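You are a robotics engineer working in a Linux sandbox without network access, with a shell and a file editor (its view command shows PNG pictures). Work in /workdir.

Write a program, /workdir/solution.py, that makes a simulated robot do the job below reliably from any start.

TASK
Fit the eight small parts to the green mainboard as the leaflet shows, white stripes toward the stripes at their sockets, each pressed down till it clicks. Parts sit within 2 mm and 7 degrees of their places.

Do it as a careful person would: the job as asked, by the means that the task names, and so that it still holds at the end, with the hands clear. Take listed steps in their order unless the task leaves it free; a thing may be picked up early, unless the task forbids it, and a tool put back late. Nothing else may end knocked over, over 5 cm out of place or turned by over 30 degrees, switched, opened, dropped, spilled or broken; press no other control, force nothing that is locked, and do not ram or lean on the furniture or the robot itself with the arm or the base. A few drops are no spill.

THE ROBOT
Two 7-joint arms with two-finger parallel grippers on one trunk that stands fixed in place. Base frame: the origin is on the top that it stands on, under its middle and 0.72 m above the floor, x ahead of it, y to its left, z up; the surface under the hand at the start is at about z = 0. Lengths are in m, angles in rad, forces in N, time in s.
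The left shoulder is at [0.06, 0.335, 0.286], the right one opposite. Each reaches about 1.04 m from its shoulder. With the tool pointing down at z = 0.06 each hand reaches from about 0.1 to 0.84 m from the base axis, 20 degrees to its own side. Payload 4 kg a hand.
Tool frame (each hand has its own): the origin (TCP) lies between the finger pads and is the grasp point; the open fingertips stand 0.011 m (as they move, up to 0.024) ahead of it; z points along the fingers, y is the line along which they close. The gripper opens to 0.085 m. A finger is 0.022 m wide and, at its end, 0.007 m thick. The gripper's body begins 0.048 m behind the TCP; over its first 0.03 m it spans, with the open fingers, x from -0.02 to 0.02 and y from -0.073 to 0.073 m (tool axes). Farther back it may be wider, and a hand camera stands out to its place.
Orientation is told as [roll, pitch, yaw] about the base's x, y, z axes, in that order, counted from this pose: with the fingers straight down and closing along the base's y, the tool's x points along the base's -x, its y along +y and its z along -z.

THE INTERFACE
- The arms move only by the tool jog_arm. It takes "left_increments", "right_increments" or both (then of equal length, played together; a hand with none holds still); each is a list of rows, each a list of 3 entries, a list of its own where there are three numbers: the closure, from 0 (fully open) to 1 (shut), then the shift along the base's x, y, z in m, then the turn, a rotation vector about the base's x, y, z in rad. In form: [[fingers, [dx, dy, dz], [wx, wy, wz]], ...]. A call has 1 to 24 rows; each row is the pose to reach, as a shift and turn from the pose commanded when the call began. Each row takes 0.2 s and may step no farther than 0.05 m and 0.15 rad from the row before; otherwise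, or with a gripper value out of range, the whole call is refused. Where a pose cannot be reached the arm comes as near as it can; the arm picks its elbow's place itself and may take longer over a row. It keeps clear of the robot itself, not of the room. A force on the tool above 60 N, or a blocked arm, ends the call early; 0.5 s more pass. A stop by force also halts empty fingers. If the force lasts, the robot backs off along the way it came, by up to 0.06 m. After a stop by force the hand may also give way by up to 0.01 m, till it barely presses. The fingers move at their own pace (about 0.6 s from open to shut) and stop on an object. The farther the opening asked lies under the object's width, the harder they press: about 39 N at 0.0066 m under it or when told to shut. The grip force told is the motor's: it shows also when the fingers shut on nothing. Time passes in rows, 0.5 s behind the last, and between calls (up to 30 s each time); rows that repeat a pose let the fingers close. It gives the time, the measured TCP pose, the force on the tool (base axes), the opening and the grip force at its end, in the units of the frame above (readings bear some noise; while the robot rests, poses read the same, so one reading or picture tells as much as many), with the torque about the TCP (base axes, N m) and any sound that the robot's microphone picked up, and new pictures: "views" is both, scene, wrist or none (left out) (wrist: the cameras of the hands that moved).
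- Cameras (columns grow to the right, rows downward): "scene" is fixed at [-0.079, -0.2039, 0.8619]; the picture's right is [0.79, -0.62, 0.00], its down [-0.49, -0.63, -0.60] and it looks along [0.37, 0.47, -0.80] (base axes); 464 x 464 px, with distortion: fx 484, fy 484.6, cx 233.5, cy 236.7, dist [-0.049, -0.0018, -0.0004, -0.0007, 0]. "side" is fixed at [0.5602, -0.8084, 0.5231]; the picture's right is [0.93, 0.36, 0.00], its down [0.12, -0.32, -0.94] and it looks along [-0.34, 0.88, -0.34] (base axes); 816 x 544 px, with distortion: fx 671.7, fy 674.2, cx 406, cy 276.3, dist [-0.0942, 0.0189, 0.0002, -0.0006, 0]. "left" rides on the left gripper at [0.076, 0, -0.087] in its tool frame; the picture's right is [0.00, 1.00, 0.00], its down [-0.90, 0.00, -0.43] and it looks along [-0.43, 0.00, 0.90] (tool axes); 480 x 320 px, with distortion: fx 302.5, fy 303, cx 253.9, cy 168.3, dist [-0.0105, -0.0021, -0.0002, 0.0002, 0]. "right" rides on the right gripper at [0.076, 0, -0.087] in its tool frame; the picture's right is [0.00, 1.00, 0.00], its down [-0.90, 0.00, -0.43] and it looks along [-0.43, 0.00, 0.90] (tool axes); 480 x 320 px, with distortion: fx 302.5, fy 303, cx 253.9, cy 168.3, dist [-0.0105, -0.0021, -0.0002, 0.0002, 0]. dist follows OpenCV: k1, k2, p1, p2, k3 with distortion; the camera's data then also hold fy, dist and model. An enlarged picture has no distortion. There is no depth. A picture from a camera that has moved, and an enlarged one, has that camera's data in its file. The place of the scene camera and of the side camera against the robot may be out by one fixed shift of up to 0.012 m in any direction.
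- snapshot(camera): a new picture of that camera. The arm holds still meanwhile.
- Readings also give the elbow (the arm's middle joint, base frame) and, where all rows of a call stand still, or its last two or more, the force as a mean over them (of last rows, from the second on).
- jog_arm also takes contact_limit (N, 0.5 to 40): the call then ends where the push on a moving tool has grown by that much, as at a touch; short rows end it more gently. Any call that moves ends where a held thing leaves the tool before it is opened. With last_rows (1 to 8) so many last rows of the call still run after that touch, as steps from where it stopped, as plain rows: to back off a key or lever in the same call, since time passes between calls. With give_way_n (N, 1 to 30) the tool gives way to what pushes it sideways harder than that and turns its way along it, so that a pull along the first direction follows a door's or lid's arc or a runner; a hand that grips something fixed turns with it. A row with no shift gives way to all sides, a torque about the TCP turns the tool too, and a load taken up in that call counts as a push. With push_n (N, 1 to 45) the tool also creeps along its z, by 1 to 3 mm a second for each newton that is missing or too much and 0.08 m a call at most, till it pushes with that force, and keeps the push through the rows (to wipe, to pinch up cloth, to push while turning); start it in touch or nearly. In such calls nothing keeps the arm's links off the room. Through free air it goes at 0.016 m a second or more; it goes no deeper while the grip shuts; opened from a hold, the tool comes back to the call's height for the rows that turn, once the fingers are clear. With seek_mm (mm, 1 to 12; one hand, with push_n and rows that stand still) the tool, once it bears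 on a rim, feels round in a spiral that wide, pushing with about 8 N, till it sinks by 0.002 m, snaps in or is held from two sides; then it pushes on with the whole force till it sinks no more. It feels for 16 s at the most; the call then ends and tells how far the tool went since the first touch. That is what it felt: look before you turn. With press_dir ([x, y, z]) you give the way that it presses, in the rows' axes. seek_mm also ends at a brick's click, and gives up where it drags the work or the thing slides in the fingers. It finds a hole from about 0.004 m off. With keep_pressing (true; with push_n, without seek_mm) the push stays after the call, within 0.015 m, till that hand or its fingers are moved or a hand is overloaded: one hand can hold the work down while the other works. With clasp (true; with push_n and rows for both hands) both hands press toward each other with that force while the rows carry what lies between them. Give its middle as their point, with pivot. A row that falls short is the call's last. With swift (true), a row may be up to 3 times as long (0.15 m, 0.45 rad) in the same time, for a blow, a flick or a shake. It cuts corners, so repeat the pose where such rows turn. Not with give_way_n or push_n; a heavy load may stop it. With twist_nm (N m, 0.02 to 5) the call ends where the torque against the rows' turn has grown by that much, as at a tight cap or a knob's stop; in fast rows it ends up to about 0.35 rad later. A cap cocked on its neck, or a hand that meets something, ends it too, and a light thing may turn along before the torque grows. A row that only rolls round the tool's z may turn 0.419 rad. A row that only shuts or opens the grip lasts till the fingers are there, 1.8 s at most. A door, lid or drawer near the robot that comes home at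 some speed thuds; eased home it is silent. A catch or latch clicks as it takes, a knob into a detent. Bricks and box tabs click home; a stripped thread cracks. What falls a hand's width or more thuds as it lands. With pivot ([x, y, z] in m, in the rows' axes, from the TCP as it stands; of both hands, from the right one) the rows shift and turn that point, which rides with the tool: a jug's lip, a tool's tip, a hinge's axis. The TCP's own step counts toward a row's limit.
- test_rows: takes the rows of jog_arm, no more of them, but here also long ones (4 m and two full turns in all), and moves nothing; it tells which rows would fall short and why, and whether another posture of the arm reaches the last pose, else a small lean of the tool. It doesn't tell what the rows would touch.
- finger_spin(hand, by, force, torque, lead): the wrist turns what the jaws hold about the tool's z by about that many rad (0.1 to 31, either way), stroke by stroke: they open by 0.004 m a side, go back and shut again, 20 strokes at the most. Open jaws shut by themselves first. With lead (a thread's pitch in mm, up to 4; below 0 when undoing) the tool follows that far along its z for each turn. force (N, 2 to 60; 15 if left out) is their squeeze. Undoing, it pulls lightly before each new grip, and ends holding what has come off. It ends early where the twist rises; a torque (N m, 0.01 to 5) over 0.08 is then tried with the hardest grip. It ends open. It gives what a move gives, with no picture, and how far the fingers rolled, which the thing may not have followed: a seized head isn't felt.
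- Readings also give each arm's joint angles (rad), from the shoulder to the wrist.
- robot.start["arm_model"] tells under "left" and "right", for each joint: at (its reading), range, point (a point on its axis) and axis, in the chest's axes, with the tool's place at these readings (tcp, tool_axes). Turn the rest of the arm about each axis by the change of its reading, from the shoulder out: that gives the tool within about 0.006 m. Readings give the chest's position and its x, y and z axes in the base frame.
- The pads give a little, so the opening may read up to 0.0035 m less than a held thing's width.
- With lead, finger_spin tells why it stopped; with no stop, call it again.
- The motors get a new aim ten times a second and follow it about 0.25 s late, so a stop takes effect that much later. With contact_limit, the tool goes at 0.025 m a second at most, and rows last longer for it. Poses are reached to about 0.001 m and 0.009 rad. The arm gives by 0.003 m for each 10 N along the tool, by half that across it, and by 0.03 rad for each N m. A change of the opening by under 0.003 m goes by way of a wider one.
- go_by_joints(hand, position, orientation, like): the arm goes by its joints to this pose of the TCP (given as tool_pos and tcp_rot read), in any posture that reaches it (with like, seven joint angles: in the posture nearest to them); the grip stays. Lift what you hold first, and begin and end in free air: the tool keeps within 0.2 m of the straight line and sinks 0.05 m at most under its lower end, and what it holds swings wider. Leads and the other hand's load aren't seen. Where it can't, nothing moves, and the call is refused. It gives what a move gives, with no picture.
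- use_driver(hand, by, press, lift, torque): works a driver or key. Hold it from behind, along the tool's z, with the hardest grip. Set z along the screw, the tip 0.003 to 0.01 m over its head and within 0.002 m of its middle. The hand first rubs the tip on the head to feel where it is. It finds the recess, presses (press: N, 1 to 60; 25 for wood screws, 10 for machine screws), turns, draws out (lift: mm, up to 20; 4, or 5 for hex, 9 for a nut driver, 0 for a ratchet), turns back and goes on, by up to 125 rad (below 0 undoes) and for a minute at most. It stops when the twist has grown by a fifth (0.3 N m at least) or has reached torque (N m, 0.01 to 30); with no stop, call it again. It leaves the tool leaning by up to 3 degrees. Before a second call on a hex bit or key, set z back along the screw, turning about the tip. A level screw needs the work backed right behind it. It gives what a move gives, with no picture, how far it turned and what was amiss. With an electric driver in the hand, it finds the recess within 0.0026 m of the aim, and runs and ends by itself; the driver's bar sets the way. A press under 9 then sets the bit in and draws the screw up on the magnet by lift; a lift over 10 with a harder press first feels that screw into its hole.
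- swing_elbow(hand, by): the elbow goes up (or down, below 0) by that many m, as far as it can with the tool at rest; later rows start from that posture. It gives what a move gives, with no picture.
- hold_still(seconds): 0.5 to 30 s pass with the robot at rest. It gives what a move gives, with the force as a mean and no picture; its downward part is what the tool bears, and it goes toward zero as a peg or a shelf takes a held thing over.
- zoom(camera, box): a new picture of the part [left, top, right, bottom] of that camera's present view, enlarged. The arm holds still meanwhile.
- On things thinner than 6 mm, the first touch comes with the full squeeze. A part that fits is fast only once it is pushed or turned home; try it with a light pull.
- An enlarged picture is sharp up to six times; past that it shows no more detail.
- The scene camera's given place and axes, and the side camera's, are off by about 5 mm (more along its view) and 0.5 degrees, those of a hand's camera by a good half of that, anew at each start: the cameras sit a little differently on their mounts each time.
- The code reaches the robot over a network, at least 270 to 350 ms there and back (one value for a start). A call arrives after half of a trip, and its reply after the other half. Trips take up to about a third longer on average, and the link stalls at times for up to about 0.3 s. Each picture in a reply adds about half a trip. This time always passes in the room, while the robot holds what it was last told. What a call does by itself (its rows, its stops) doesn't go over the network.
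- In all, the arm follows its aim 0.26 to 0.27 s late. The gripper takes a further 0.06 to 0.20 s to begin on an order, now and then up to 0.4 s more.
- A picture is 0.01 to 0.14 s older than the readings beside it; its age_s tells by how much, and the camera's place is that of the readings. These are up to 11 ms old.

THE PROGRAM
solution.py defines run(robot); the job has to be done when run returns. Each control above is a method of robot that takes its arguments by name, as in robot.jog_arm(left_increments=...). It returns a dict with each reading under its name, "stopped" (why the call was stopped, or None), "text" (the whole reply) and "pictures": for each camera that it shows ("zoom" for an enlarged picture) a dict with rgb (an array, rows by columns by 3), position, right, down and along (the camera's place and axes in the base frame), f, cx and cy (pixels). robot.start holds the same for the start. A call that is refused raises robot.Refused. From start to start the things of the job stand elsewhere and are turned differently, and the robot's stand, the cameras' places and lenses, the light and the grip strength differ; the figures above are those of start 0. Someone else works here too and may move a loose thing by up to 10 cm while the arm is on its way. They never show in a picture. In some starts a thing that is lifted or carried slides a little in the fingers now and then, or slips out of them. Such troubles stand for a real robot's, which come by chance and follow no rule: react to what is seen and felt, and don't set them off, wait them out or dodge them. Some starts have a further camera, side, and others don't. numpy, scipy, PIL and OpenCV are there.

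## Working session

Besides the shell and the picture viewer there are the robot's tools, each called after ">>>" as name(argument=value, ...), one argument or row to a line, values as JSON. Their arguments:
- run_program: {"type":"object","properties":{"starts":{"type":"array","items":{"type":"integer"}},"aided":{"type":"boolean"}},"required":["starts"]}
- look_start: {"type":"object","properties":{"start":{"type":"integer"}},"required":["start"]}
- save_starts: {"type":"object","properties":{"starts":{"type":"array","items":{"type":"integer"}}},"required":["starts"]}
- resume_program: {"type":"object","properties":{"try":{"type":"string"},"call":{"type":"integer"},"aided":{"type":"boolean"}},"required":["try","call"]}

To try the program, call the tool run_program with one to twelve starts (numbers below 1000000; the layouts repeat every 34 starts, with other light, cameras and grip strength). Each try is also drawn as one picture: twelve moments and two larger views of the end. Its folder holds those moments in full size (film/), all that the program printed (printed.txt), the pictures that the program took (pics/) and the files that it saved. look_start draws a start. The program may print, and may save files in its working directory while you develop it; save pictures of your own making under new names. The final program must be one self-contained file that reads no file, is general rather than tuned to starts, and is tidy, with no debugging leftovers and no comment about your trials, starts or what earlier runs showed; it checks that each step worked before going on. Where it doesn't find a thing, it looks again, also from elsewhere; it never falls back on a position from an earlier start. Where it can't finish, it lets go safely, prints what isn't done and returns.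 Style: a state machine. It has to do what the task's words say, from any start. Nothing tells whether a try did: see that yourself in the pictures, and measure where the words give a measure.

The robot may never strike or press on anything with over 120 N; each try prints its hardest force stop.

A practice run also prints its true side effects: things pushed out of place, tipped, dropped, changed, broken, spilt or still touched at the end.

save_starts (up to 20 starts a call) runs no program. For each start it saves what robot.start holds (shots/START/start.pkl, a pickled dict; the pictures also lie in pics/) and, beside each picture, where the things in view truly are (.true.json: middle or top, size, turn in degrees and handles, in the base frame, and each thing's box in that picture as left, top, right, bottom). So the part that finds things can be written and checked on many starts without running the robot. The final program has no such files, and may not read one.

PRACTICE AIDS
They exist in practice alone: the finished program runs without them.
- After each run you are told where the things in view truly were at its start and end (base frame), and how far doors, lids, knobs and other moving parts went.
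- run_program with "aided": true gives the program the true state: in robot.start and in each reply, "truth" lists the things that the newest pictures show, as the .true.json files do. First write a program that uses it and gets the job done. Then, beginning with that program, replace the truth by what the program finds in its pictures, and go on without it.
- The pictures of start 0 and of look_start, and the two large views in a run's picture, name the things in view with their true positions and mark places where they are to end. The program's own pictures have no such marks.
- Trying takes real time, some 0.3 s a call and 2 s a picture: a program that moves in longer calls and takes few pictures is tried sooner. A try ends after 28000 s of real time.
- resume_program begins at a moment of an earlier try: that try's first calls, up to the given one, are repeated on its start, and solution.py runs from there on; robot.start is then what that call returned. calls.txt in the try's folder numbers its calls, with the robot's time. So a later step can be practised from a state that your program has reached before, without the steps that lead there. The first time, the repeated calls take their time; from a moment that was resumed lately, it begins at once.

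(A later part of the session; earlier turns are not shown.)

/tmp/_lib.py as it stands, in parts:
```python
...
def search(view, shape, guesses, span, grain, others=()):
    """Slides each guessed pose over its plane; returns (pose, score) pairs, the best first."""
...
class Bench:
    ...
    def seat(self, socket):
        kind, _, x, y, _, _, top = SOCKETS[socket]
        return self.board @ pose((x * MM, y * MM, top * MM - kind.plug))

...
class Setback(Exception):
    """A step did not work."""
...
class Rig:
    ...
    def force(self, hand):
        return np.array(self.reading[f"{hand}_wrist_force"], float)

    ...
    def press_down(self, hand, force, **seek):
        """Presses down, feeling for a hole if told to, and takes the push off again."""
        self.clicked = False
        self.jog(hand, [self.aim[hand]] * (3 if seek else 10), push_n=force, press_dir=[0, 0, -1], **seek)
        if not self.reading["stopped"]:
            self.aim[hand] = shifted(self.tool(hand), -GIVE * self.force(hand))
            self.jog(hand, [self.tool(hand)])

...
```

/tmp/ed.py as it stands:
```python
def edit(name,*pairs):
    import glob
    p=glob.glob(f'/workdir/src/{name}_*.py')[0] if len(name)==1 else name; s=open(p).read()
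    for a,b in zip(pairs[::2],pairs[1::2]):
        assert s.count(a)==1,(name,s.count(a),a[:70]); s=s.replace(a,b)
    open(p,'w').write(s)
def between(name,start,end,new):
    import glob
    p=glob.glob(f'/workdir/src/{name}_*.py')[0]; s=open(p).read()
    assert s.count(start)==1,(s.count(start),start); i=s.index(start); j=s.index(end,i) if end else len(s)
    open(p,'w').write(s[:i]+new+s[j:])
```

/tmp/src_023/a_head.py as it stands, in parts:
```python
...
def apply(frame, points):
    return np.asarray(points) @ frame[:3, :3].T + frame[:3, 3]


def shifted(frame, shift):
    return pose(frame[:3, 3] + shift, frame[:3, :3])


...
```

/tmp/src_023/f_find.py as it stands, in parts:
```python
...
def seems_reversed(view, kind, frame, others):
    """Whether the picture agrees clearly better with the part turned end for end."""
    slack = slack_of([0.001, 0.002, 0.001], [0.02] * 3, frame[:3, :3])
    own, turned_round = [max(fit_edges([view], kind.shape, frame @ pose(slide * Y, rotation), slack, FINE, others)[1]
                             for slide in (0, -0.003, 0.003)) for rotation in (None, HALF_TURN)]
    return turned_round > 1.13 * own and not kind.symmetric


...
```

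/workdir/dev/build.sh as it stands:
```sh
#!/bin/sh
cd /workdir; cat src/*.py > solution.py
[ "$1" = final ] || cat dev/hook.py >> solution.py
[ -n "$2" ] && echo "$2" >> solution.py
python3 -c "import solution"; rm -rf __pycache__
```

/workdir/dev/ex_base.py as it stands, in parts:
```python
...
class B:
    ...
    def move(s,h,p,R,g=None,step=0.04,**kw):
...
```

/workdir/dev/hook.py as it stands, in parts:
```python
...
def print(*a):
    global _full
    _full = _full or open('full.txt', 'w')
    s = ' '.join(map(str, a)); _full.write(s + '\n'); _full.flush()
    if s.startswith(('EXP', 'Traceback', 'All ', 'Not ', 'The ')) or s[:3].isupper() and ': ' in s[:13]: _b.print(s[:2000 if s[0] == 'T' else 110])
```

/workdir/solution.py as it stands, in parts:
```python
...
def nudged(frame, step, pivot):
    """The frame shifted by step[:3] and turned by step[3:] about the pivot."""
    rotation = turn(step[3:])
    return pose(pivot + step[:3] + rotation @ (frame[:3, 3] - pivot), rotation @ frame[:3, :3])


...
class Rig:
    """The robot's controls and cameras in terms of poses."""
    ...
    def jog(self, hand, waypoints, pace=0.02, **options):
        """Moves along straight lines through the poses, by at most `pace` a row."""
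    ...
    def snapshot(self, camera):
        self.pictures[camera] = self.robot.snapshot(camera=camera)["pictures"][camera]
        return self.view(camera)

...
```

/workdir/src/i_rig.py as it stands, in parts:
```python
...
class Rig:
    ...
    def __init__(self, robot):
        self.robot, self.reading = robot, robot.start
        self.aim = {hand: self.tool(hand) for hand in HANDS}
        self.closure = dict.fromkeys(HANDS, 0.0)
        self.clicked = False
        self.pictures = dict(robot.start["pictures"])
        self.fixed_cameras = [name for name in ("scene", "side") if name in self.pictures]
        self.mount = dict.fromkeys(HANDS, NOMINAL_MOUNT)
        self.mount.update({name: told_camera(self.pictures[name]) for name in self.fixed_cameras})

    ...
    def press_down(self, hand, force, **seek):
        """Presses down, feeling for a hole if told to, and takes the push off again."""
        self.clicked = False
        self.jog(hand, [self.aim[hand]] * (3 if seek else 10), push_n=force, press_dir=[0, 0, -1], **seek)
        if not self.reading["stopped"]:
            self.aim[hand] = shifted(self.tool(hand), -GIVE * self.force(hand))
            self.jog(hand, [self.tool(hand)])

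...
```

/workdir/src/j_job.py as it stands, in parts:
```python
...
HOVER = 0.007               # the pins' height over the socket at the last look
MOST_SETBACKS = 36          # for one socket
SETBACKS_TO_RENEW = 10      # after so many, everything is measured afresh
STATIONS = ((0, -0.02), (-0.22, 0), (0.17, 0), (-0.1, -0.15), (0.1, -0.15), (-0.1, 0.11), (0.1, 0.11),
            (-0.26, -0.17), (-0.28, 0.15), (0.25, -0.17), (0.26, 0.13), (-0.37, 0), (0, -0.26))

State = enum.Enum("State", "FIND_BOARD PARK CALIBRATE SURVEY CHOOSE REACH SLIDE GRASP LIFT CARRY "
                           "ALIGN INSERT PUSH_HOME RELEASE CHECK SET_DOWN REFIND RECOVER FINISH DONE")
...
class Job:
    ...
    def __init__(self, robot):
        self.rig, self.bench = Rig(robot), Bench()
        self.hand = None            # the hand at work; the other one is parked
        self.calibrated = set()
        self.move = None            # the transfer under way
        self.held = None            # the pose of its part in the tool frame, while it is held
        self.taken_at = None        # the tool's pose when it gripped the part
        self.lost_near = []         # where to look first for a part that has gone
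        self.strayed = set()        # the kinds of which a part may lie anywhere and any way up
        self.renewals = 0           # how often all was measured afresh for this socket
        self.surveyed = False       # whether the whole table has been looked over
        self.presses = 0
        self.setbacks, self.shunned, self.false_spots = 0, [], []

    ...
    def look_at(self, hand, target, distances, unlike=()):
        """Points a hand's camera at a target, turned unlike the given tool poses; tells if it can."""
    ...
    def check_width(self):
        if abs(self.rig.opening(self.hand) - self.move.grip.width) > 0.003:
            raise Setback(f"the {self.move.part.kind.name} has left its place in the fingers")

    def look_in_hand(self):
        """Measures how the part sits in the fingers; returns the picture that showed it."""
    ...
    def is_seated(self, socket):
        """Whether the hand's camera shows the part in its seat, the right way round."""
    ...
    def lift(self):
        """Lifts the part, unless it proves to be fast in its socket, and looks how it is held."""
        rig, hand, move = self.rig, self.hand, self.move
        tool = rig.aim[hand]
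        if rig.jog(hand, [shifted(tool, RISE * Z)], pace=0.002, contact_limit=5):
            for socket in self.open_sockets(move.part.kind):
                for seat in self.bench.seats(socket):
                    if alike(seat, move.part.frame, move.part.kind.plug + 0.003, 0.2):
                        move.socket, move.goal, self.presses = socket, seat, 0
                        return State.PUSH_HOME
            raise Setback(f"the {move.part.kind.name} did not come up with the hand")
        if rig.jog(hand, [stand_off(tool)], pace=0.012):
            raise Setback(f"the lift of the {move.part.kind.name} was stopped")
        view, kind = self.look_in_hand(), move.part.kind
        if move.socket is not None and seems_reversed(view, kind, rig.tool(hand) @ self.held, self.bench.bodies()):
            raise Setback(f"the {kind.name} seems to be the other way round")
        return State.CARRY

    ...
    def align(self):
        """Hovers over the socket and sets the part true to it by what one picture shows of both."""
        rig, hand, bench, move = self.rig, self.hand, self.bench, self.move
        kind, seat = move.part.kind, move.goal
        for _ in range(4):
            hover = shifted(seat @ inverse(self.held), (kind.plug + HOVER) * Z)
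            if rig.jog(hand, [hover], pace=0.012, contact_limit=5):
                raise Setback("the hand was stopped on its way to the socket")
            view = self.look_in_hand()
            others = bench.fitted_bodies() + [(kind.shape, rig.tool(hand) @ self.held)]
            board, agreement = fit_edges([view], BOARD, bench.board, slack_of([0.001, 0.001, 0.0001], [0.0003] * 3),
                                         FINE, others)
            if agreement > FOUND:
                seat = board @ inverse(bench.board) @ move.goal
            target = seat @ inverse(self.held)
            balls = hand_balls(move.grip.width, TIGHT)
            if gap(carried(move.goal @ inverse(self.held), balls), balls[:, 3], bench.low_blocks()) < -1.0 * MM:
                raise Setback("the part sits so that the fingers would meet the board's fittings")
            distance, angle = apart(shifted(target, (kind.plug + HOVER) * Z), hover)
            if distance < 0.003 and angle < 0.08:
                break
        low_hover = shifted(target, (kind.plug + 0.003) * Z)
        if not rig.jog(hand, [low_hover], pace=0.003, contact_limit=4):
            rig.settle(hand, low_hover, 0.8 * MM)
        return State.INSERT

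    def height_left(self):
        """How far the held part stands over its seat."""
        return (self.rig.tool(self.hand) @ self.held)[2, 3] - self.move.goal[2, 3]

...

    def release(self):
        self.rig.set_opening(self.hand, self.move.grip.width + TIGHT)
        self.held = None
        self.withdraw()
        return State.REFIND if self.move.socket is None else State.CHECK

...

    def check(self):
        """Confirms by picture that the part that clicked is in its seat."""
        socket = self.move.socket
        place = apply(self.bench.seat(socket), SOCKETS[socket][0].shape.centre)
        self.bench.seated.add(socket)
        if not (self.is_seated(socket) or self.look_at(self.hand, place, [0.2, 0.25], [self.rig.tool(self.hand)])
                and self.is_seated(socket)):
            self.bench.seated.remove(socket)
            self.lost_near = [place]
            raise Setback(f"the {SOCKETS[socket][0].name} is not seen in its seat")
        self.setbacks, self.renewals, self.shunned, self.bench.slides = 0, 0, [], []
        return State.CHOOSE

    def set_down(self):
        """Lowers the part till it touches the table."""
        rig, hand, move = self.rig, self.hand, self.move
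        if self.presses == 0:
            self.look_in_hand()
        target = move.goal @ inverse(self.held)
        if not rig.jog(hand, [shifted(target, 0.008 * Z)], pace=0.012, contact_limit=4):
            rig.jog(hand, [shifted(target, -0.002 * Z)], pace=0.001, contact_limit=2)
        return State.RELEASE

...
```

>>> resume_program(
  try="025_start116",
  call=139,
  aided=true,
)

```text
start 116: the program ran to its end; ended at 372 s after 20 calls; force stops 0; side effects: ab cpu is still touched; picture: runs/027_start116/film.png
truly, at the start (base frame, m): driver module middle [0.371, 0.259, 0.012], turned 38.0 degrees; driver module middle [0.274, 0.386, 0.012], turned -67.0 degrees; driver module middle [0.145, 0.276, 0.012], turned -81.0 degrees; processor module middle [0.195, 0.467, 0.01], turned 27.0 degrees; plug-in relay middle [0.339, 0.17, 0.017], turned 60.0 degrees; flat fuse middle [0.204, 0.057, 0.002], turned -81.0 degrees; motor connector middle [0.33, 0.355, 0.011], turned -54.0 degrees; power connector middle [0.27, 0.032, 0.011], turned -18.0 degrees; mainboard leaflet middle [0.546, 0.151, 0.133], turned -85.0 degrees; thumb nut middle [0.305, -0.134, 0.022], turned -90.0 degrees; ring roller middle [0.251, -0.122, 0.019], turned -90.0 degrees; thumb nut middle [0.305, -0.186, 0.022], turned -90.0 degrees; ring roller middle [0.213, -0.122, 0.019], turned -90.0 degrees; ring roller middle [0.251, -0.16, 0.019], turned -90.0 degrees; peg holder middle [0.265, -0.16, 0.008], turned -90.0 degrees; ring roller middle [0.213, -0.16, 0.019], turned -90.0 degrees
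truly, at the end (base frame, m): driver module middle [0.281, 0.261, 0.031], turned -90.0 degrees; driver module middle [0.281, 0.185, 0.031], turned -91.0 degrees; driver module middle [0.281, 0.223, 0.031], turned -90.0 degrees; processor module middle [0.232, 0.258, 0.032], turned -90.0 degrees; plug-in relay middle [0.339, 0.17, 0.017], turned 60.0 degrees; flat fuse middle [0.204, 0.057, 0.002], turned -81.0 degrees; motor connector middle [0.33, 0.355, 0.011], turned -54.0 degrees; power connector middle [0.27, 0.032, 0.011], turned -18.0 degrees; fuse holder middle [0.22, 0.355, 0.007], turned -90.0 degrees; mainboard leaflet middle [0.546, 0.151, 0.133], turned -85.0 degrees; ring roller middle [0.213, -0.122, 0.019], turned -90.0 degrees; ring roller middle [0.251, -0.122, 0.019], turned -90.0 degrees; thumb nut middle [0.305, -0.134, 0.022], turned -90.0 degrees; ring roller middle [0.213, -0.16, 0.019], turned -90.0 degrees; ring roller middle [0.251, -0.16, 0.019], turned -90.0 degrees; peg holder middle [0.265, -0.16, 0.008], turned -90.0 degrees
[([0.232, 0.258, 0.031], -90.0, 10)] None
open 346.6 None |  | F [-0.4, 0.4, 0.3] T [0.0, 0.0, 0.0] [0.232, 0.2321, 0.0492] [0.009, -0.848, 1.572] 0.0236
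[([0.232, 0.258, 0.031], -90.0, 10)] None
wait 350.9 None |  | F [0.0, -0.1, -0.5] T [-0.01, -0.01, 0.04] [0.232, 0.2321, 0.0492] [0.009, -0.848, 1.572] 0.0236
[([0.232, 0.258, 0.031], -90.0, 10)] None
shut 353.1 None |  | F [-2.3, -0.5, 0.4] T [0.0, 0.0, 0.01] [0.2313, 0.2321, 0.0492] [0.01, -0.848, 1.572] 0.0191
[([0.232, 0.258, 0.031], -90.0, 10)] None
push 12 356.4 None |  | F [-1.6, -2.2, 13.7] T [0.23, -0.04, 0.01] [0.2313, 0.2319, 0.0489] [0.005, -0.859, 1.576] 0.0191
ease 357.5 None |  | F [0.7, 1.0, 3.7] T [0.13, -0.06, 0.0] [0.2312, 0.232, 0.049] [0.005, -0.855, 1.576] 0.0191
[([0.232, 0.258, 0.031], -90.0, 10)] None
push 20 360.9 None |  | F [1.0, -0.8, 19.0] T [0.39, 0.01, -0.05] [0.2312, 0.2316, 0.0488] [0.005, -0.866, 1.576] 0.0191
ease 361.9 None |  | F [0.6, 0.8, 8.5] T [0.22, -0.01, -0.07] [0.2311, 0.2318, 0.049] [0.005, -0.859, 1.574] 0.0191
[([0.232, 0.257, 0.031], -90.0, 11)] None
push 28 365.3 None |  | F [1.2, -0.8, 27.9] T [0.51, -0.03, -0.01] [0.2311, 0.2315, 0.0481] [0.002, -0.873, 1.577] 0.0191
ease 366.3 None |  | F [-0.6, -1.4, 10.2] T [0.2, -0.02, 0.03] [0.2312, 0.2319, 0.0486] [0.005, -0.857, 1.574] 0.0191
[([0.232, 0.258, 0.031], -90.0, 10)] None
pull 5 369.0 None | stopped in row 7 (left hand):  | F [-0.1, 0.7, 0.4] T [-0.06, 0.0, 0.0] [0.2311, 0.2321, 0.0489] [0.007, -0.848, 1.573] 0.0191
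[([0.232, 0.258, 0.031], -90.0, 10)] None
pull 8 371.3 None | stopped in row 5 (left hand):  | F [-0.3, 0.3, 0.1] T [-0.04, -0.03, -0.03] [0.2311, 0.2321, 0.0492] [0.007, -0.848, 1.573] 0.0191
[([0.232, 0.258, 0.032], -90.0, 10)] None
```

```bash
cd /workdir && cat src/*.py > solution.py && cat >> solution.py <<'E'


def run(robot):
    def say(tag, r):
        print(tag, r["clock"], r.get("heard"), "|", (r["stopped"] or "")[:30], "| F", r["left_wrist_force"], "T", r["left_ft_torque"], r["left_tool_pos"], r["left_tcp_rot"], r["left_gripper_width"])
    def truth():
        r = robot.snapshot(camera="left")
        print([(t["centre"], t["yaw"], t["tilt"]) for t in r["truth"] if "processor" in t["name"]], r.get("heard"))
    rig = Rig(robot); rig.closure["left"] = 0.72
    say("start", robot.start); truth()
    robot.hold_still(seconds=20); truth()
    robot.hold_still(seconds=30); truth()
E
tail -n +$(grep -n "^PUSH_HOME" runs/025_start116/full.txt | cut -d: -f1) runs/025_start116/full.txt | grep -n "snap\|click\|thud\|seated?\|^INSERT" | cut -c1-170
```

```text
6:    seated? #49 [ 0.3 -0.9 -0.2] [-0.005 -0.013 -0.006] a 0.53
19:INSERT t382.0 cpu24
20:      t386.3 jog {'push_n': 25, 'seek_mm': 3} err [  0.2   0.1 -10.9] rot 0.009 F [0.2, -0.2, 0.7] w 0.0264 snap [0.0001, 0.0, -0.0064] stopped in row 3 (left hand): i
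23:    seated? #55 [0.6 0.6 0.9] [ 0.014 -0.001  0.002] a 0.58
51:INSERT t498.6 cpu27
52:      t503.2 jog {'push_n': 25, 'seek_mm': 3} err [  3.1   0.3 -18.6] rot 0.123 F [-1.1, -1.1, 0.5] w 0.0194 snap [0.0025, 0.0004, -0.0137] stopped in row 3 (right han
55:    seated? #65 [0.3 0.2 0.5] [-0.001 -0.004 -0.001] a 0.70
67:INSERT t547.3 cpu29
68:      t551.3 jog {'push_n': 25, 'seek_mm': 3} err [ -0.    0.6 -10. ] rot 0.024 F [-0.9, 0.4, 0.7] w 0.0204 snap [-0.0006, 0.0002, -0.0052] stopped in row 3 (right han
71:    seated? #70 [-0.1  0.1  0.3] [ 0.009  0.007 -0.007] a 0.80
83:INSERT t587.4 cpu30
84:      t591.5 jog {'push_n': 25, 'seek_mm': 3} err [ -0.7   0.9 -10.6] rot 0.006 F [-0.2, -0.6, 1.3] w 0.0151 snap [0.0002, 0.0, -0.0052] stopped in row 3 (right hand):
87:    seated? #75 [-0.2  0.2 -0.2] [ 0.002 -0.001 -0.002] a 0.70
```

>>> resume_program(
  try="025_start116",
  call=141,
  aided=true,
)

```text
start 116: the program ran to its end; ended at 402 s after 5 calls; force stops 0; side effects: none; picture: runs/028_start116/film.png
truly, at the start (base frame, m): driver module middle [0.371, 0.259, 0.012], turned 38.0 degrees; driver module middle [0.274, 0.386, 0.012], turned -67.0 degrees; driver module middle [0.145, 0.276, 0.012], turned -81.0 degrees; processor module middle [0.195, 0.467, 0.01], turned 27.0 degrees; plug-in relay middle [0.339, 0.17, 0.017], turned 60.0 degrees; flat fuse middle [0.204, 0.057, 0.002], turned -81.0 degrees; motor connector middle [0.33, 0.355, 0.011], turned -54.0 degrees; power connector middle [0.27, 0.032, 0.011], turned -18.0 degrees; mainboard leaflet middle [0.546, 0.151, 0.133], turned -85.0 degrees; thumb nut middle [0.305, -0.134, 0.022], turned -90.0 degrees; ring roller middle [0.251, -0.122, 0.019],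 turned -90.0 degrees; thumb nut middle [0.305, -0.186, 0.022], turned -90.0 degrees; ring roller middle [0.213, -0.122, 0.019], turned -90.0 degrees; ring roller middle [0.251, -0.16, 0.019], turned -90.0 degrees; peg holder middle [0.265, -0.16, 0.008], turned -90.0 degrees; ring roller middle [0.213, -0.16, 0.019], turned -90.0 degrees
truly, at the end (base frame, m): driver module middle [0.281, 0.261, 0.031], turned -90.0 degrees; driver module middle [0.281, 0.185, 0.031], turned -91.0 degrees; driver module middle [0.281, 0.223, 0.031], turned -90.0 degrees; processor module middle [0.232, 0.258, 0.031], turned -90.0 degrees; plug-in relay middle [0.339, 0.17, 0.017], turned 60.0 degrees; flat fuse middle [0.204, 0.057, 0.002], turned -81.0 degrees; motor connector middle [0.33, 0.355, 0.011], turned -54.0 degrees; power connector middle [0.27, 0.032, 0.011], turned -18.0 degrees; fuse holder middle [0.22, 0.355, 0.007], turned -90.0 degrees; mainboard leaflet middle [0.546, 0.151, 0.133], turned -85.0 degrees; ring roller middle [0.213, -0.122, 0.019], turned -90.0 degrees; ring roller middle [0.251, -0.122, 0.019], turned -90.0 degrees; thumb nut middle [0.305, -0.134, 0.022], turned -90.0 degrees; ring roller middle [0.213, -0.16, 0.019], turned -90.0 degrees; ring roller middle [0.251, -0.16, 0.019], turned -90.0 degrees; peg holder middle [0.265, -0.16, 0.008], turned -90.0 degrees
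start 348.4 None |  | F [0.2, 0.8, 0.4] T [-0.02, 0.04, -0.02] [0.2314, 0.2015, 0.1117] [0.009, -0.848, 1.572] 0.022
[([0.232, 0.258, 0.031], -90.0, 10)] None
[([0.232, 0.258, 0.031], -90.0, 10)] None
[([0.232, 0.258, 0.031], -90.0, 10)] None
```

```bash
cd /workdir && cat > dev/ins.py <<'E'
import glob,re,sys,collections
rows=[]
for d in sorted(glob.glob('/workdir/runs/0*_start*/full.txt')):
    run=d.split('/')[-2]
    if not int(sys.argv[1])<=int(run[:3])<=int(sys.argv[2]): continue
    for l in open(d):
        m=re.search(r'plan_transfer \S+ (\w\w\w).* (left|right) socket (\S+) cost \S+ \((\d), .*tilt (\d+)/(\d+)',l)
        if m: k=m[1]; ax=m[4]; tilt=int(m[6])
        m=re.match(r'INSERT t([\d.]+)',l)
        if m: t0=float(m[1])
        m=re.search(r"t([\d.]+) jog \{'push_n': \d+, 'seek_mm.*err \[(.*?)\] rot ([\d.]+) F .*? w \S+ (\w*) (\[.*?\])?",l)
        if m: rows.append((run,k,ax,tilt,round(float(m[1])-t0,1),float(m[3]),m[4],m[5]))
print(len(rows))
G=collections.defaultdict(list)
for r in rows: G[r[1],r[2],min(r[3]//10*10,50)].append(r)
for k in sorted(G):
    v=sorted(r[5] for r in G[k]); print(k,len(v),'rot med %.3f max %.3f'%(v[len(v)//2],v[-1]),'tmax',max(r[4] for r in G[k]),'nosnap',sum(r[6]!='snap' for r in G[k]))
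for r in rows:
    if r[6]!='snap' or r[4]>7 or r[5]>.1 and r[1]!='fla': print(r)
E
python3 dev/ins.py 10 25
```

```text
488
('dri', '0', 0) 66 rot med 0.009 max 0.017 tmax 9.5 nosnap 0
('dri', '0', 10) 49 rot med 0.013 max 0.047 tmax 9.6 nosnap 0
('dri', '0', 20) 39 rot med 0.017 max 0.049 tmax 9.4 nosnap 0
('dri', '0', 30) 8 rot med 0.030 max 0.044 tmax 5.3 nosnap 0
('dri', '1', 0) 4 rot med 0.009 max 0.011 tmax 8.8 nosnap 0
('dri', '1', 10) 9 rot med 0.017 max 0.021 tmax 9.0 nosnap 0
('dri', '1', 20) 9 rot med 0.014 max 0.031 tmax 6.9 nosnap 0
('dri', '1', 30) 2 rot med 0.042 max 0.042 tmax 4.6 nosnap 0
('dri', '1', 40) 4 rot med 0.022 max 0.024 tmax 4.5 nosnap 0
('dri', '1', 50) 2 rot med 0.163 max 0.163 tmax 6.0 nosnap 0
('fla', '0', 30) 16 rot med 0.097 max 0.158 tmax 8.1 nosnap 0
('fla', '0', 40) 43 rot med 0.143 max 0.165 tmax 15.3 nosnap 3
('fla', '0', 50) 2 rot med 0.168 max 0.168 tmax 5.8 nosnap 0
('mot', '0', 0) 30 rot med 0.006 max 0.012 tmax 9.8 nosnap 0
('mot', '0', 10) 8 rot med 0.025 max 0.043 tmax 9.3 nosnap 0
('mot', '0', 20) 4 rot med 0.016 max 0.017 tmax 5.5 nosnap 0
('mot', '0', 30) 3 rot med 0.022 max 0.026 tmax 7.6 nosnap 0
('mot', '0', 40) 2 rot med 0.034 max 0.034 tmax 4.3 nosnap 0
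('mot', '1', 0) 5 rot med 0.007 max 0.013 tmax 10.2 nosnap 0
('mot', '1', 10) 2 rot med 0.021 max 0.021 tmax 6.7 nosnap 0
('mot', '1', 30) 1 rot med 0.015 max 0.015 tmax 3.9 nosnap 0
('pow', '0', 0) 28 rot med 0.007 max 0.013 tmax 10.0 nosnap 0
('pow', '0', 10) 9 rot med 0.022 max 0.040 tmax 11.8 nosnap 0
('pow', '0', 20) 3 rot med 0.014 max 0.023 tmax 4.8 nosnap 0
('pow', '0', 30) 1 rot med 0.017 max 0.017 tmax 4.1 nosnap 0
('pow', '1', 0) 3 rot med 0.004 max 0.014 tmax 4.1 nosnap 0
('pow', '1', 10) 2 rot med 0.023 max 0.023 tmax 4.0 nosnap 0
('pow', '1', 20) 4 rot med 0.024 max 0.108 tmax 8.5 nosnap 0
('pow', '1', 30) 3 rot med 0.027 max 0.028 tmax 4.4 nosnap 0
('pow', '1', 40) 2 rot med 0.037 max 0.037 tmax 4.1 nosnap 0
('pro', '0', 0) 21 rot med 0.007 max 0.049 tmax 14.6 nosnap 0
('pro', '0', 10) 8 rot med 0.016 max 0.048 tmax 12.6 nosnap 0
('pro', '0', 20) 12 rot med 0.017 max 0.045 tmax 9.7 nosnap 0
('pro', '0', 30) 6 rot med 0.031 max 0.048 tmax 9.6 nosnap 0
('pro', '0', 40) 5 rot med 0.023 max 0.027 tmax 9.0 nosnap 0
('pro', '1', 10) 2 rot med 0.058 max 0.058 tmax 13.6 nosnap 0
('pro', '1', 20) 2 rot med 0.040 max 0.040 tmax 4.6 nosnap 0
('pro', '1', 30) 2 rot med 0.071 max 0.071 tmax 10.8 nosnap 0
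('pro', '1', 40) 4 rot med 0.090 max 0.153 tmax 13.0 nosnap 1
('rel', '0', 0) 18 rot med 0.007 max 0.046 tmax 17.7 nosnap 1
('rel', '0', 10) 15 rot med 0.014 max 0.046 tmax 10.8 nosnap 0
('rel', '0', 20) 9 rot med 0.022 max 0.057 tmax 10.8 nosnap 0
('rel', '0', 30) 1 rot med 0.015 max 0.015 tmax 5.0 nosnap 0
('rel', '1', 0) 10 rot med 0.008 max 0.044 tmax 16.5 nosnap 0
('rel', '1', 10) 9 rot med 0.011 max 0.065 tmax 10.7 nosnap 0
('rel', '1', 30) 1 rot med 0.022 max 0.022 tmax 4.3 nosnap 0
('016_start40', 'pro', '1', 10, 10.6, 0.058, 'snap', '[0.0008, -0.002, -0.0048]')
('016_start42', 'pro', '1', 40, 11.6, 0.055, 'snap', '[0.0002, -0.0011, -0.0055]')
('016_start42', 'mot', '0', 0, 9.7, 0.009, 'snap', '[-0.0001, -0.0006, -0.005]')
('016_start44', 'dri', '0', 0, 8.7, 0.013, 'snap', '[-0.0006, -0.0002, -0.0047]')
('016_start44', 'rel', '0', 20, 10.8, 0.057, 'snap', '[0.0019, -0.0008, -0.0058]')
('016_start44', 'fla', '0', 40, 10.0, 0.159, 'snap', '[0.0029, -0.0002, -0.0118]')
('016_start44', 'mot', '1', 0, 10.2, 0.013, 'snap', '[-0.0002, 0.0008, -0.0045]')
('016_start45', 'rel', '0', 20, 10.3, 0.029, 'snap', '[-0.0003, 0.0011, -0.0058]')
('016_start48', 'mot', '0', 10, 9.3, 0.03, 'snap', '[-0.0008, 0.0002, -0.005]')
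('016_start51', 'pro', '0', 30, 9.6, 0.048, 'snap', '[0.0001, 0.0013, -0.005]')
('016_start51', 'pow', '1', 20, 8.5, 0.108, 'snap', '[-0.001, -0.0081, -0.0089]')
('016_start59', 'dri', '0', 0, 9.0, 0.007, 'snap', '[-0.0005, -0.0003, -0.0045]')
('016_start60', 'dri', '0', 20, 8.7, 0.042, 'snap', '[0.0, 0.0015, -0.0049]')
('016_start60', 'pow', '0', 0, 9.1, 0.009, 'snap', '[-0.0003, 0.0001, -0.0052]')
('017_start47', 'dri', '0', 20, 8.9, 0.049, 'snap', '[0.0, 0.0011, -0.0053]')
('017_start47', 'rel', '0', 20, 9.3, 0.042, 'snap', '[0.0009, 0.0007, -0.0069]')
('017_start50', 'pro', '1', 30, 10.4, 0.025, 'snap', '[0.0006, 0.0006, -0.0052]')
('017_start50', 'pow', '0', 10, 11.8, 0.04, 'snap', '[0.0009, -0.0009, -0.0064]')
('017_start55', 'rel', '0', 10, 10.6, 0.046, 'snap', '[0.0016, 0.0002, -0.0058]')
('017_start59', 'dri', '0', 0, 7.9, 0.005, 'snap', '[0.0004, 0.0, -0.0048]')
('017_start59', 'mot', '0', 0, 8.1, 0.006, 'snap', '[0.0002, -0.0007, -0.0043]')
('018_start29', 'pro', '0', 20, 9.7, 0.044, 'snap', '[0.0001, 0.0011, -0.0099]')
('018_start29', 'fla', '0', 40, 8.9, 0.043, '', '[0.0035, 0.0001, -0.011]')
('018_start29', 'fla', '0', 40, 15.3, 0.04, '', '[0.0109, -0.0033, -0.0069]')
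('018_start29', 'fla', '0', 40, 9.2, 0.009, '', '[0.0009, 0.0011, -0.0002]')
('018_start30', 'pro', '0', 10, 11.0, 0.048, 'snap', '[0.0013, -0.0014, -0.0051]')
('018_start32', 'dri', '0', 0, 8.9, 0.007, 'snap', '[-0.0004, 0.0001, -0.0046]')
('018_start32', 'dri', '0', 0, 8.9, 0.006, 'snap', '[-0.0004, -0.0001, -0.0047]')
('018_start32', 'dri', '1', 10, 9.0, 0.004, 'snap', '[-0.0003, 0.0, -0.0048]')
('018_start8', 'pro', '0', 20, 8.4, 0.028, 'snap', '[-0.0002, 0.0008, -0.0049]')
('018_start8', 'rel', '0', 0, 17.7, 0.035, '', '[0.0, 0.0003, -0.004]')
('019_start10', 'dri', '1', 0, 8.4, 0.011, 'snap', '[-0.0003, -0.0004, -0.0045]')
('019_start10', 'rel', '0', 10, 10.3, 0.044, 'snap', '[0.0023, -0.0002, -0.0058]')
('019_start11', 'mot', '0', 0, 9.5, 0.005, 'snap', '[0.0, -0.0001, -0.005]')
('019_start14', 'dri', '0', 10, 9.3, 0.011, 'snap', '[0.0, -0.0001, -0.0047]')
('019_start14', 'dri', '0', 10, 7.7, 0.047, 'snap', '[-0.0019, -0.0013, -0.0046]')
('019_start14', 'rel', '0', 0, 14.9, 0.004, 'snap', '[0.0001, 0.0002, -0.006]')
('019_start15', 'dri', '0', 10, 8.8, 0.036, 'snap', '[-0.0001, 0.0011, -0.0047]')
('019_start15', 'dri', '0', 20, 9.0, 0.029, 'snap', '[0.0003, 0.0, -0.0044]')
('019_start7', 'rel', '0', 10, 9.8, 0.033, 'snap', '[0.0004, 0.0009, -0.0064]')
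('019_start7', 'pow', '0', 0, 10.0, 0.007, 'snap', '[-0.0002, 0.0, -0.0051]')
('020_start77', 'pro', '0', 40, 9.0, 0.027, 'snap', '[0.0004, 0.0007, -0.0053]')
('020_start77', 'rel', '0', 10, 10.8, 0.043, 'snap', '[-0.0002, -0.0013, -0.0058]')
('020_start81', 'dri', '0', 20, 9.1, 0.015, 'snap', '[0.0003, 0.0002, -0.0063]')
('020_start84', 'pro', '1', 30, 10.8, 0.071, 'snap', '[-0.0005, 0.0018, -0.0064]')
('020_start90', 'pro', '0', 0, 10.9, 0.035, 'snap', '[-0.001, 0.0007, -0.0055]')
('020_start93', 'pro', '0', 0, 14.6, 0.009, 'snap', '[0.0002, 0.0, -0.0046]')
('020_start93', 'rel', '0', 0, 9.9, 0.025, 'snap', '[0.0006, 0.0001, -0.0057]')
('020_start96', 'dri', '0', 0, 8.9, 0.005, 'snap', '[-0.0004, 0.0, -0.0046]')
('020_start96', 'pro', '1', 10, 13.6, 0.008, 'snap', '[-0.0002, 0.0001, -0.0052]')
('020_start96', 'fla', '0', 30, 8.1, 0.153, 'snap', '[0.0047, -0.0002, -0.0096]')
('022_start20', 'pro', '0', 10, 12.6, 0.02, 'snap', '[-0.0009, -0.0004, -0.0047]')
('022_start28', 'rel', '1', 0, 16.5, 0.004, 'snap', '[-0.0001, 0.0003, -0.0063]')
('022_start3', 'dri', '0', 0, 9.5, 0.002, 'snap', '[-0.0005, -0.0001, -0.0047]')
('024_start102', 'pro', '0', 30, 8.7, 0.039, 'snap', '[0.0005, 0.0013, -0.005]')
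('024_start102', 'rel', '0', 10, 10.3, 0.039, 'snap', '[0.0011, 0.0009, -0.0058]')
('024_start103', 'pro', '0', 20, 8.7, 0.045, 'snap', '[0.0001, 0.001, -0.0059]')
('024_start104', 'mot', '0', 30, 7.6, 0.022, 'snap', '[0.0004, -0.0002, -0.0053]')
('024_start106', 'pro', '0', 0, 11.9, 0.043, 'snap', '[0.0001, -0.0014, -0.0046]')
('024_start106', 'rel', '1', 10, 10.7, 0.065, 'snap', '[0.0, -0.0027, -0.006]')
('024_start107', 'rel', '0', 0, 10.5, 0.03, 'snap', '[0.001, -0.0003, -0.0055]')
('024_start108', 'dri', '0', 20, 8.0, 0.016, 'snap', '[-0.002, -0.0004, -0.006]')
('024_start108', 'mot', '0', 0, 9.8, 0.011, 'snap', '[-0.0002, -0.0001, -0.0047]')
('024_start110', 'dri', '0', 10, 9.6, 0.007, 'snap', '[0.0001, 0.0001, -0.0049]')
('024_start110', 'pro', '0', 0, 7.8, 0.004, 'snap', '[-0.0013, -0.0001, -0.0059]')
('024_start110', 'rel', '0', 0, 11.5, 0.046, 'snap', '[-0.0007, -0.0013, -0.0057]')
('024_start130', 'rel', '1', 0, 10.8, 0.044, 'snap', '[-0.0002, -0.0012, -0.0054]')
('025_start112', 'dri', '0', 0, 9.2, 0.011, 'snap', '[-0.0005, -0.0003, -0.0046]')
('025_start112', 'dri', '1', 0, 8.8, 0.004, 'snap', '[-0.0001, -0.0002, -0.0042]')
('025_start112', 'pro', '0', 0, 14.3, 0.007, 'snap', '[0.0, 0.0001, -0.0048]')
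('025_start112', 'rel', '0', 20, 10.8, 0.055, 'snap', '[0.0018, -0.0005, -0.006]')
('025_start112', 'mot', '1', 0, 9.9, 0.01, 'snap', '[-0.0003, -0.0001, -0.005]')
('025_start113', 'pro', '0', 0, 14.3, 0.007, 'snap', '[-0.0002, 0.0, -0.0049]')
('025_start116', 'dri', '0', 20, 9.4, 0.02, 'snap', '[0.0007, 0.0004, -0.0049]')
('025_start116', 'dri', '0', 10, 8.6, 0.014, 'snap', '[-0.0024, 0.0002, -0.0059]')
('025_start116', 'pro', '1', 40, 13.0, 0.153, '', '[-0.0002, -0.0046, -0.0088]')
('025_start117', 'dri', '0', 0, 9.2, 0.009, 'snap', '[0.0005, 0.0002, -0.0048]')
('025_start117', 'pro', '0', 20, 7.3, 0.022, 'snap', '[-0.0009, -0.0001, -0.0058]')
('025_start117', 'pow', '0', 10, 9.5, 0.009, 'snap', '[0.0001, 0.0002, -0.0055]')
('025_start119', 'pro', '0', 0, 11.4, 0.049, 'snap', '[-0.0003, -0.0015, -0.0049]')
('025_start123', 'pro', '0', 0, 10.0, 0.046, 'snap', '[-0.0006, 0.0011, -0.005]')
('025_start127', 'rel', '1', 0, 14.2, 0.009, 'snap', '[-0.0003, -0.0001, -0.0061]')
('025_start128', 'rel', '0', 10, 10.7, 0.039, 'snap', '[0.0006, 0.001, -0.0054]')
('025_start129', 'dri', '1', 60, 6.0, 0.163, 'snap', '[-0.0003, -0.0024, -0.0116]')
('025_start131', 'pro', '0', 30, 8.4, 0.031, 'snap', '[0.0004, 0.0009, -0.0048]')
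```

```bash
cd /workdir && cat > dev/exp_cock.py <<'E'


def run(robot):
    def say(tag, r):
        print(tag, r["clock"], r.get("heard"), "|", (r["stopped"] or "")[28:60], "| F", r["left_wrist_force"], "T", r["left_ft_torque"], r["left_tool_pos"], r["left_tcp_rot"], r["left_gripper_width"])
    def truth():
        r = robot.snapshot(camera="left")
        print([(t["centre"], t["yaw"], t["tilt"]) for t in r["truth"] if "processor" in t["name"]], r.get("heard"))
    rig = Rig(robot); rig.closure["left"] = 1.0
    say("start", robot.start); truth()
    if MODE == "pivot":
        pins = np.array([0.2325, 0.259, 0.0275])
        rig.jog("left", [rig.aim["left"]] * 3, push_n=25, press_dir=[0, 0, -1], seek_mm=3, pivot=(pins - rig.tool("left")[:3, 3]).tolist())
        say("seek", rig.reading); truth()
    if MODE == "straighten":
        tool = rig.tool("left")
        rig.jog("left", [nudged(tool, np.r_[0, 0, 0, -0.16, 0, 0] * SIGN, np.array([0.232, 0.259, 0.024]))], pace=0.001, contact_limit=25)
        say("turn", rig.reading); truth()
        rig.jog("left", [rig.aim["left"]] * 10, push_n=28, press_dir=[0, 0, -1]); say("push", rig.reading); truth()
E
cat src/*.py dev/exp_cock.py > solution.py; echo 'MODE = "pivot"' >> solution.py; grep -n "SOCKETS = " -A10 src/c_models.py; grep -n "Kind(" src/c_models.py | cut -c1-150
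```

```text
71:SOCKETS = (
72-    (DRIVER, "ivory", -56, 26, 18.8, 23.9, 25.5), (DRIVER, "ivory", -18, 26, 18.8, 23.9, 25.5),
73-    (DRIVER, "ivory", 20, 26, 18.8, 23.9, 25.5), (PROCESSOR, "ivory", -54, -23, 23.7, 43, 25.5),
74-    (RELAY, "ivory", 60, 25, 26.9, 29, 27.5), (FUSE, "ivory", -17, -28, 22.8, 8.9, 26.5),
75-    (MOTOR, "green", 22, -30, 23.9, 13.9, 26.5), (POWER, "orange", 60, -30, 18.9, 13.9, 26.5))
76-PCB_TOP = 18.0
77-
78-# The capacitors and the plate's bolts: x, y, top.
79-STUDS = [(x, 44, 25) for x in (-38, 0, 38)] + [(x, y, 10) for x in (-95, 95) for y in (-55.5, 55.5)]
80-CHIPS = [box("black", *outline, PCB_TOP, PCB_TOP + 1.2)
81-         for outline in ((-20, -8, 9, 7), (6, -10, 5, 4), (30, -9, 10, 6), (52, -10, 4, 6), (70, -10, 6, 4))]
55:DRIVER = Kind("driver module", "blue", 6, module("navy", "blue", 15.3, 22, 6.35, 8, 5, 1.6, 14, 14, 23.1))
56:PROCESSOR = Kind("processor module", "red", 6, module("red", "red", 21, 42, 8.9, 15, 7, -1, 18.9, 18.4, 20.1)
58:RELAY = Kind("relay", "grey", 8, [
62:FUSE = Kind("flat fuse", "yellow", 6.5, [
65:MOTOR = Kind("motor connector", "green", 7, connector("green", 20.3, 4))
66:POWER = Kind("power connector", "orange", 7, connector("orange", 15.2, 2))
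67:HOLDER = Kind("fuse holder", "black", 0, [box("black", 0, 0, 34, 28, 0, 13, 1.0)])
```

>>> resume_program(
  try="025_start116",
  call=135,
  aided=true,
)

```text
start 116: the program ran to its end; ended at 331 s after 3 calls; force stops 0; side effects: ab cpu is still touched; picture: runs/029_start116/film.png
truly, at the start (base frame, m): driver module middle [0.371, 0.259, 0.012], turned 38.0 degrees; driver module middle [0.274, 0.386, 0.012], turned -67.0 degrees; driver module middle [0.145, 0.276, 0.012], turned -81.0 degrees; processor module middle [0.195, 0.467, 0.01], turned 27.0 degrees; plug-in relay middle [0.339, 0.17, 0.017], turned 60.0 degrees; flat fuse middle [0.204, 0.057, 0.002], turned -81.0 degrees; motor connector middle [0.33, 0.355, 0.011], turned -54.0 degrees; power connector middle [0.27, 0.032, 0.011], turned -18.0 degrees; mainboard leaflet middle [0.546, 0.151, 0.133], turned -85.0 degrees; thumb nut middle [0.305, -0.134, 0.022], turned -90.0 degrees; ring roller middle [0.251, -0.122, 0.019], turned -90.0 degrees; thumb nut middle [0.305, -0.186, 0.022], turned -90.0 degrees; ring roller middle [0.213, -0.122, 0.019], turned -90.0 degrees; ring roller middle [0.251, -0.16, 0.019], turned -90.0 degrees; peg holder middle [0.265, -0.16, 0.008], turned -90.0 degrees; ring roller middle [0.213, -0.16, 0.019], turned -90.0 degrees
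truly, at the end (base frame, m): driver module middle [0.281, 0.261, 0.031], turned -90.0 degrees; driver module middle [0.281, 0.185, 0.031], turned -91.0 degrees; driver module middle [0.281, 0.223, 0.031], turned -90.0 degrees; processor module middle [0.232, 0.259, 0.03], turned -90.0 degrees; plug-in relay middle [0.339, 0.17, 0.017], turned 60.0 degrees; flat fuse middle [0.204, 0.057, 0.002], turned -81.0 degrees; motor connector middle [0.33, 0.355, 0.011], turned -54.0 degrees; power connector middle [0.27, 0.032, 0.011], turned -18.0 degrees; fuse holder middle [0.22, 0.355, 0.007], turned -90.0 degrees; mainboard leaflet middle [0.546, 0.151, 0.133], turned -85.0 degrees; ring roller middle [0.213, -0.122, 0.019], turned -90.0 degrees; ring roller middle [0.251, -0.122, 0.019], turned -90.0 degrees; thumb nut middle [0.305, -0.134, 0.022], turned -90.0 degrees; ring roller middle [0.213, -0.16, 0.019], turned -90.0 degrees; ring roller middle [0.251, -0.16, 0.019], turned -90.0 degrees; peg holder middle [0.265, -0.16, 0.008], turned -90.0 degrees
start 325.1 None |  | F [0.5, 0.2, 0.4] T [0.01, 0.06, 0.01] [0.2311, 0.2373, 0.0614] [0.0, -0.696, 1.562] 0.0188
[([0.232, 0.259, 0.038], -90.0, 0)] None
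seek 330.0 snap | : it sank and bears again, or is | F [0.2, -0.5, 0.9] T [-0.08, 0.0, -0.03] [0.2311, 0.2367, 0.0517] [0.0, -0.714, 1.566] 0.0188
[([0.232, 0.259, 0.03], -90.0, 2)] None
```

```bash
cd /workdir && cat src/*.py dev/exp_cock.py > solution.py; echo 'MODE = "straighten"; SIGN = 1' >> solution.py
```

```text
(no output)
```

>>> resume_program(
  try="025_start116",
  call=136,
  aided=true,
)

```text
start 116: the program ran to its end; ended at 345 s after 5 calls; force stops 0; side effects: ab cpu is still touched; picture: runs/030_start116/film.png
truly, at the start (base frame, m): driver module middle [0.371, 0.259, 0.012], turned 38.0 degrees; driver module middle [0.274, 0.386, 0.012], turned -67.0 degrees; driver module middle [0.145, 0.276, 0.012], turned -81.0 degrees; processor module middle [0.195, 0.467, 0.01], turned 27.0 degrees; plug-in relay middle [0.339, 0.17, 0.017], turned 60.0 degrees; flat fuse middle [0.204, 0.057, 0.002], turned -81.0 degrees; motor connector middle [0.33, 0.355, 0.011], turned -54.0 degrees; power connector middle [0.27, 0.032, 0.011], turned -18.0 degrees; mainboard leaflet middle [0.546, 0.151, 0.133], turned -85.0 degrees; thumb nut middle [0.305, -0.134, 0.022], turned -90.0 degrees; ring roller middle [0.251, -0.122, 0.019], turned -90.0 degrees; thumb nut middle [0.305, -0.186, 0.022], turned -90.0 degrees; ring roller middle [0.213, -0.122, 0.019], turned -90.0 degrees; ring roller middle [0.251, -0.16, 0.019], turned -90.0 degrees; peg holder middle [0.265, -0.16, 0.008], turned -90.0 degrees; ring roller middle [0.213, -0.16, 0.019], turned -90.0 degrees
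truly, at the end (base frame, m): driver module middle [0.281, 0.261, 0.031], turned -90.0 degrees; driver module middle [0.281, 0.185, 0.031], turned -91.0 degrees; driver module middle [0.281, 0.223, 0.031], turned -90.0 degrees; processor module middle [0.232, 0.259, 0.03], turned -90.0 degrees; plug-in relay middle [0.339, 0.17, 0.017], turned 60.0 degrees; flat fuse middle [0.204, 0.057, 0.002], turned -81.0 degrees; motor connector middle [0.33, 0.355, 0.011], turned -54.0 degrees; power connector middle [0.27, 0.032, 0.011], turned -18.0 degrees; fuse holder middle [0.22, 0.355, 0.007], turned -90.0 degrees; mainboard leaflet middle [0.546, 0.151, 0.133], turned -85.0 degrees; ring roller middle [0.213, -0.122, 0.019], turned -90.0 degrees; ring roller middle [0.251, -0.122, 0.019], turned -90.0 degrees; thumb nut middle [0.305, -0.134, 0.022], turned -90.0 degrees; ring roller middle [0.213, -0.16, 0.019], turned -90.0 degrees; ring roller middle [0.251, -0.16, 0.019], turned -90.0 degrees; peg holder middle [0.265, -0.16, 0.008], turned -90.0 degrees
start 338.1 None | : it sank and bears again, or is | F [0.2, 0.5, 1.7] T [-0.01, -0.03, -0.02] [0.2311, 0.2326, 0.0491] [0.009, -0.85, 1.572] 0.0188
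[([0.232, 0.258, 0.031], -90.0, 10)] None
turn 340.8 None |  | F [0.4, -1.0, -0.9] T [-0.04, -0.08, -0.05] [0.2308, 0.2373, 0.0528] [-0.002, -0.689, 1.573] 0.0188
[([0.232, 0.259, 0.031], -90.0, 1)] None
push 344.1 snap |  | F [4.0, -3.0, 29.1] T [0.34, -0.01, -0.03] [0.2309, 0.2367, 0.051] [0.007, -0.705, 1.576] 0.0188
[([0.232, 0.259, 0.03], -90.0, 2)] None
```

```bash
cd /workdir && sed -n '/^def locate_held/,/^def seems_reversed/p' src/f_find.py && sed -n '/^def nudged/,/^def /p;/^def apart/,/^def /p' src/a_head.py && python3 - <<'E'
import sys; sys.path.insert(0,'dev'); from ed import *
edit('i','''        self.clicked = False
        self.pictures''','''        self.clicked = False    # set by every click that is heard
        self.pictures''',
'''        self.clicked = False
        self.jog(hand, [self.aim[hand]] * (3''','''        self.jog(hand, [self.aim[hand]] * (3''')
between('j','    def height_left(self):','    def release(self):','''    def held_frame(self):
        return self.rig.tool(self.hand) @ self.held

    def height_left(self):
        """How far the held part stands over its seat."""
        return self.held_frame()[2, 3] - self.move.goal[2, 3]

    def insert(self):
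        """Feels for the socket's holes, giving way about the pins, and presses the part in."""
        rig, hand = self.rig, self.hand
        pins = (self.held_frame() - rig.tool(hand))[:3, 3]
        rig.clicked = False
        rig.press_down(hand, 25 + 7 * self.presses, seek_mm=3 + self.presses, pivot=pins.tolist())
        return State.RELEASE if rig.clicked else State.PUSH_HOME

    def straighten(self):
        """Turns a part that stands cocked in its socket upright about its pins."""
        rig, hand, frame = self.rig, self.hand, self.held_frame()
        lean = np.cross(frame[:3, 2], self.move.goal[:3, 2])
        if np.linalg.norm(lean) > 0.05:
            upright = nudged(rig.aim[hand], np.r_[0, 0, 0, lean], apply(frame, 0.7 * self.move.part.kind.plug * Z))
            rig.jog(hand, [upright], pace=0.001, contact_limit=10)

    def push_home(self):
        """Presses straight on a part whose pins are in; without a click it is drawn out lightly for a new try."""
        rig, hand, kind = self.rig, self.hand, self.move.part.kind
        self.presses += 1
        self.look_in_hand()
        if self.height_left() < kind.plug - 0.0015:
            self.straighten()
            rig.press_down(hand, min(20 + 8 * self.presses, 42))
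            if rig.clicked:
                return State.RELEASE
            self.check_width()
        clear = shifted(rig.aim[hand], max(kind.plug + HOVER - self.height_left(), 0.004) * Z)
        caught = rig.jog(hand, [clear], pace=0.001, contact_limit=5 + np.clip(rig.force(hand)[2], 0, 20))
        if caught:
            return State.PUSH_HOME if self.presses < 3 else State.RELEASE
        if self.presses < 3:
            return State.ALIGN
        raise Setback(f"the {kind.name} does not go into its socket")

''')
between('j','    def check(self):','    def set_down(self):','''    def check(self):
        """Confirms by picture that the part is in its seat; one that gave no click is first gripped anew."""
        socket, kind = self.move.socket, self.move.part.kind
        place = apply(self.bench.seat(socket), kind.shape.centre)
        self.lost_near = [place]
        if not self.rig.clicked and self.silent.count(socket) < SILENT_TRIES:
            self.silent.append(socket)
            raise Setback(f"the {kind.name} gave no click")
        self.bench.seated.add(socket)
        if not (self.is_seated(socket) or self.look_at(self.hand, place, [0.2, 0.25], [self.rig.tool(self.hand)])
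                and self.is_seated(socket)):
            self.bench.seated.remove(socket)
            raise Setback(f"the {kind.name} is not seen in its seat")
        if not self.rig.clicked:
            print(f"The {kind.name} is fast in its seat but was not heard to click.")
        self.rig.clicked, self.lost_near = False, []
        self.setbacks, self.renewals, self.shunned, self.bench.slides = 0, 0, [], []
        return State.CHOOSE

''')
edit('j','''SETBACKS_TO_RENEW = 10      # after so many, everything is measured afresh
''','''SETBACKS_TO_RENEW = 10      # after so many, everything is measured afresh
SILENT_TRIES = 3            # how often a part that sticks in its socket without a click is gripped anew
''','''        self.presses = 0
        self.setbacks, self.shunned''','''        self.silent = []            # a socket for each time that a part was left in it without a click
        self.presses = 0
        self.setbacks, self.shunned''',
'move.part.kind.plug + 0.003, 0.2):','move.part.kind.plug + 0.003, 0.3):',
'seems_reversed(view, kind, rig.tool(hand) @ self.held,','seems_reversed(view, kind, self.held_frame(),',
'[(kind.shape, rig.tool(hand) @ self.held)]','[(kind.shape, self.held_frame())]')
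E
awk 'length>120 {print FILENAME": "FNR": "length}' src/*.py; dev/build.sh dev
```

```text
def locate_held(view, kind, tool, held, others):
    """The pose of a part in the tool frame, sought near the last known one, and how well it agrees."""
    axes, guess = tool[:3, :3], tool @ held
    slack = slack_of([0.002, 0.001, 0.002], [0.02, 0.08, 0.02], axes)
    frame, agreement = fit_edges([view], kind.shape, guess, slack, FINE, others)
    if agreement < 0.5:
        pinch = apply(tool, 0.016 * Z)
        guesses = [nudged(guess, np.r_[axes @ (x, 0, z), angle * axes[:, 1]], pinch)
                   for x in np.array([-4, 0, 4]) * MM for z in np.array([-4, 0, 4, 8]) * MM for angle in (-0.3, 0, 0.3)]
        rough = [fit_edges([view], kind.rough, start, slack, [3 * MM, 1.5 * MM], others) for start in guesses]
        moved = best_fit(fit_edges([view], kind.shape, start, slack, FINE, others)
                         for start, _ in sorted(rough, key=lambda fit: -fit[1])[:4])
        if moved[1] > 1.3 * agreement:
            frame, agreement = moved
    return inverse(tool) @ frame, agreement


def calibrate_mount(sightings, board):
    """The camera's pose on the hand, the board's pose and each sighting's misfit.

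    A sighting is the tool's pose and the board's pose in the camera's frame.
    """
    def varied(frame, step):
        return frame @ pose(step[:3], turn(step[3:]))

    def misfit(steps):
        mount, frame = varied(NOMINAL_MOUNT, steps[:6]), varied(board, steps[6:])
        errors = [inverse(frame) @ tool @ mount @ seen for tool, seen in sightings]
        return np.concatenate([np.r_[error[:3, 3] / 0.0003, turn_vector(error) / 0.004] for error in errors]
                              + [steps[:3] / 0.004, steps[3:6] / 0.008, [frame[2, 3] / 0.0005], frame[2, :2] / 0.002])

    result = least_squares(misfit, np.zeros(12), loss="soft_l1", f_scale=2.0, x_scale=0.001)
    misfits = np.abs(result.fun[:6 * len(sightings)]).reshape(-1, 6).max(1)
    return varied(NOMINAL_MOUNT, result.x[:6]), varied(board, result.x[6:]), misfits


def nudged(frame, step, pivot):
    """The frame shifted by step[:3] and turned by step[3:] about the pivot."""
    rotation = turn(step[3:])
    return pose(pivot + step[:3] + rotation @ (frame[:3, 3] - pivot), rotation @ frame[:3, :3])


def apart(first, second):
def apart(first, second):
    """Distance and angle between two poses."""
    cosine = (np.trace(first[:3, :3].T @ second[:3, :3]) - 1) / 2
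    return np.linalg.norm(first[:3, 3] - second[:3, 3]), math.acos(np.clip(cosine, -1, 1))


def alike(first, second, distance, angle):
```

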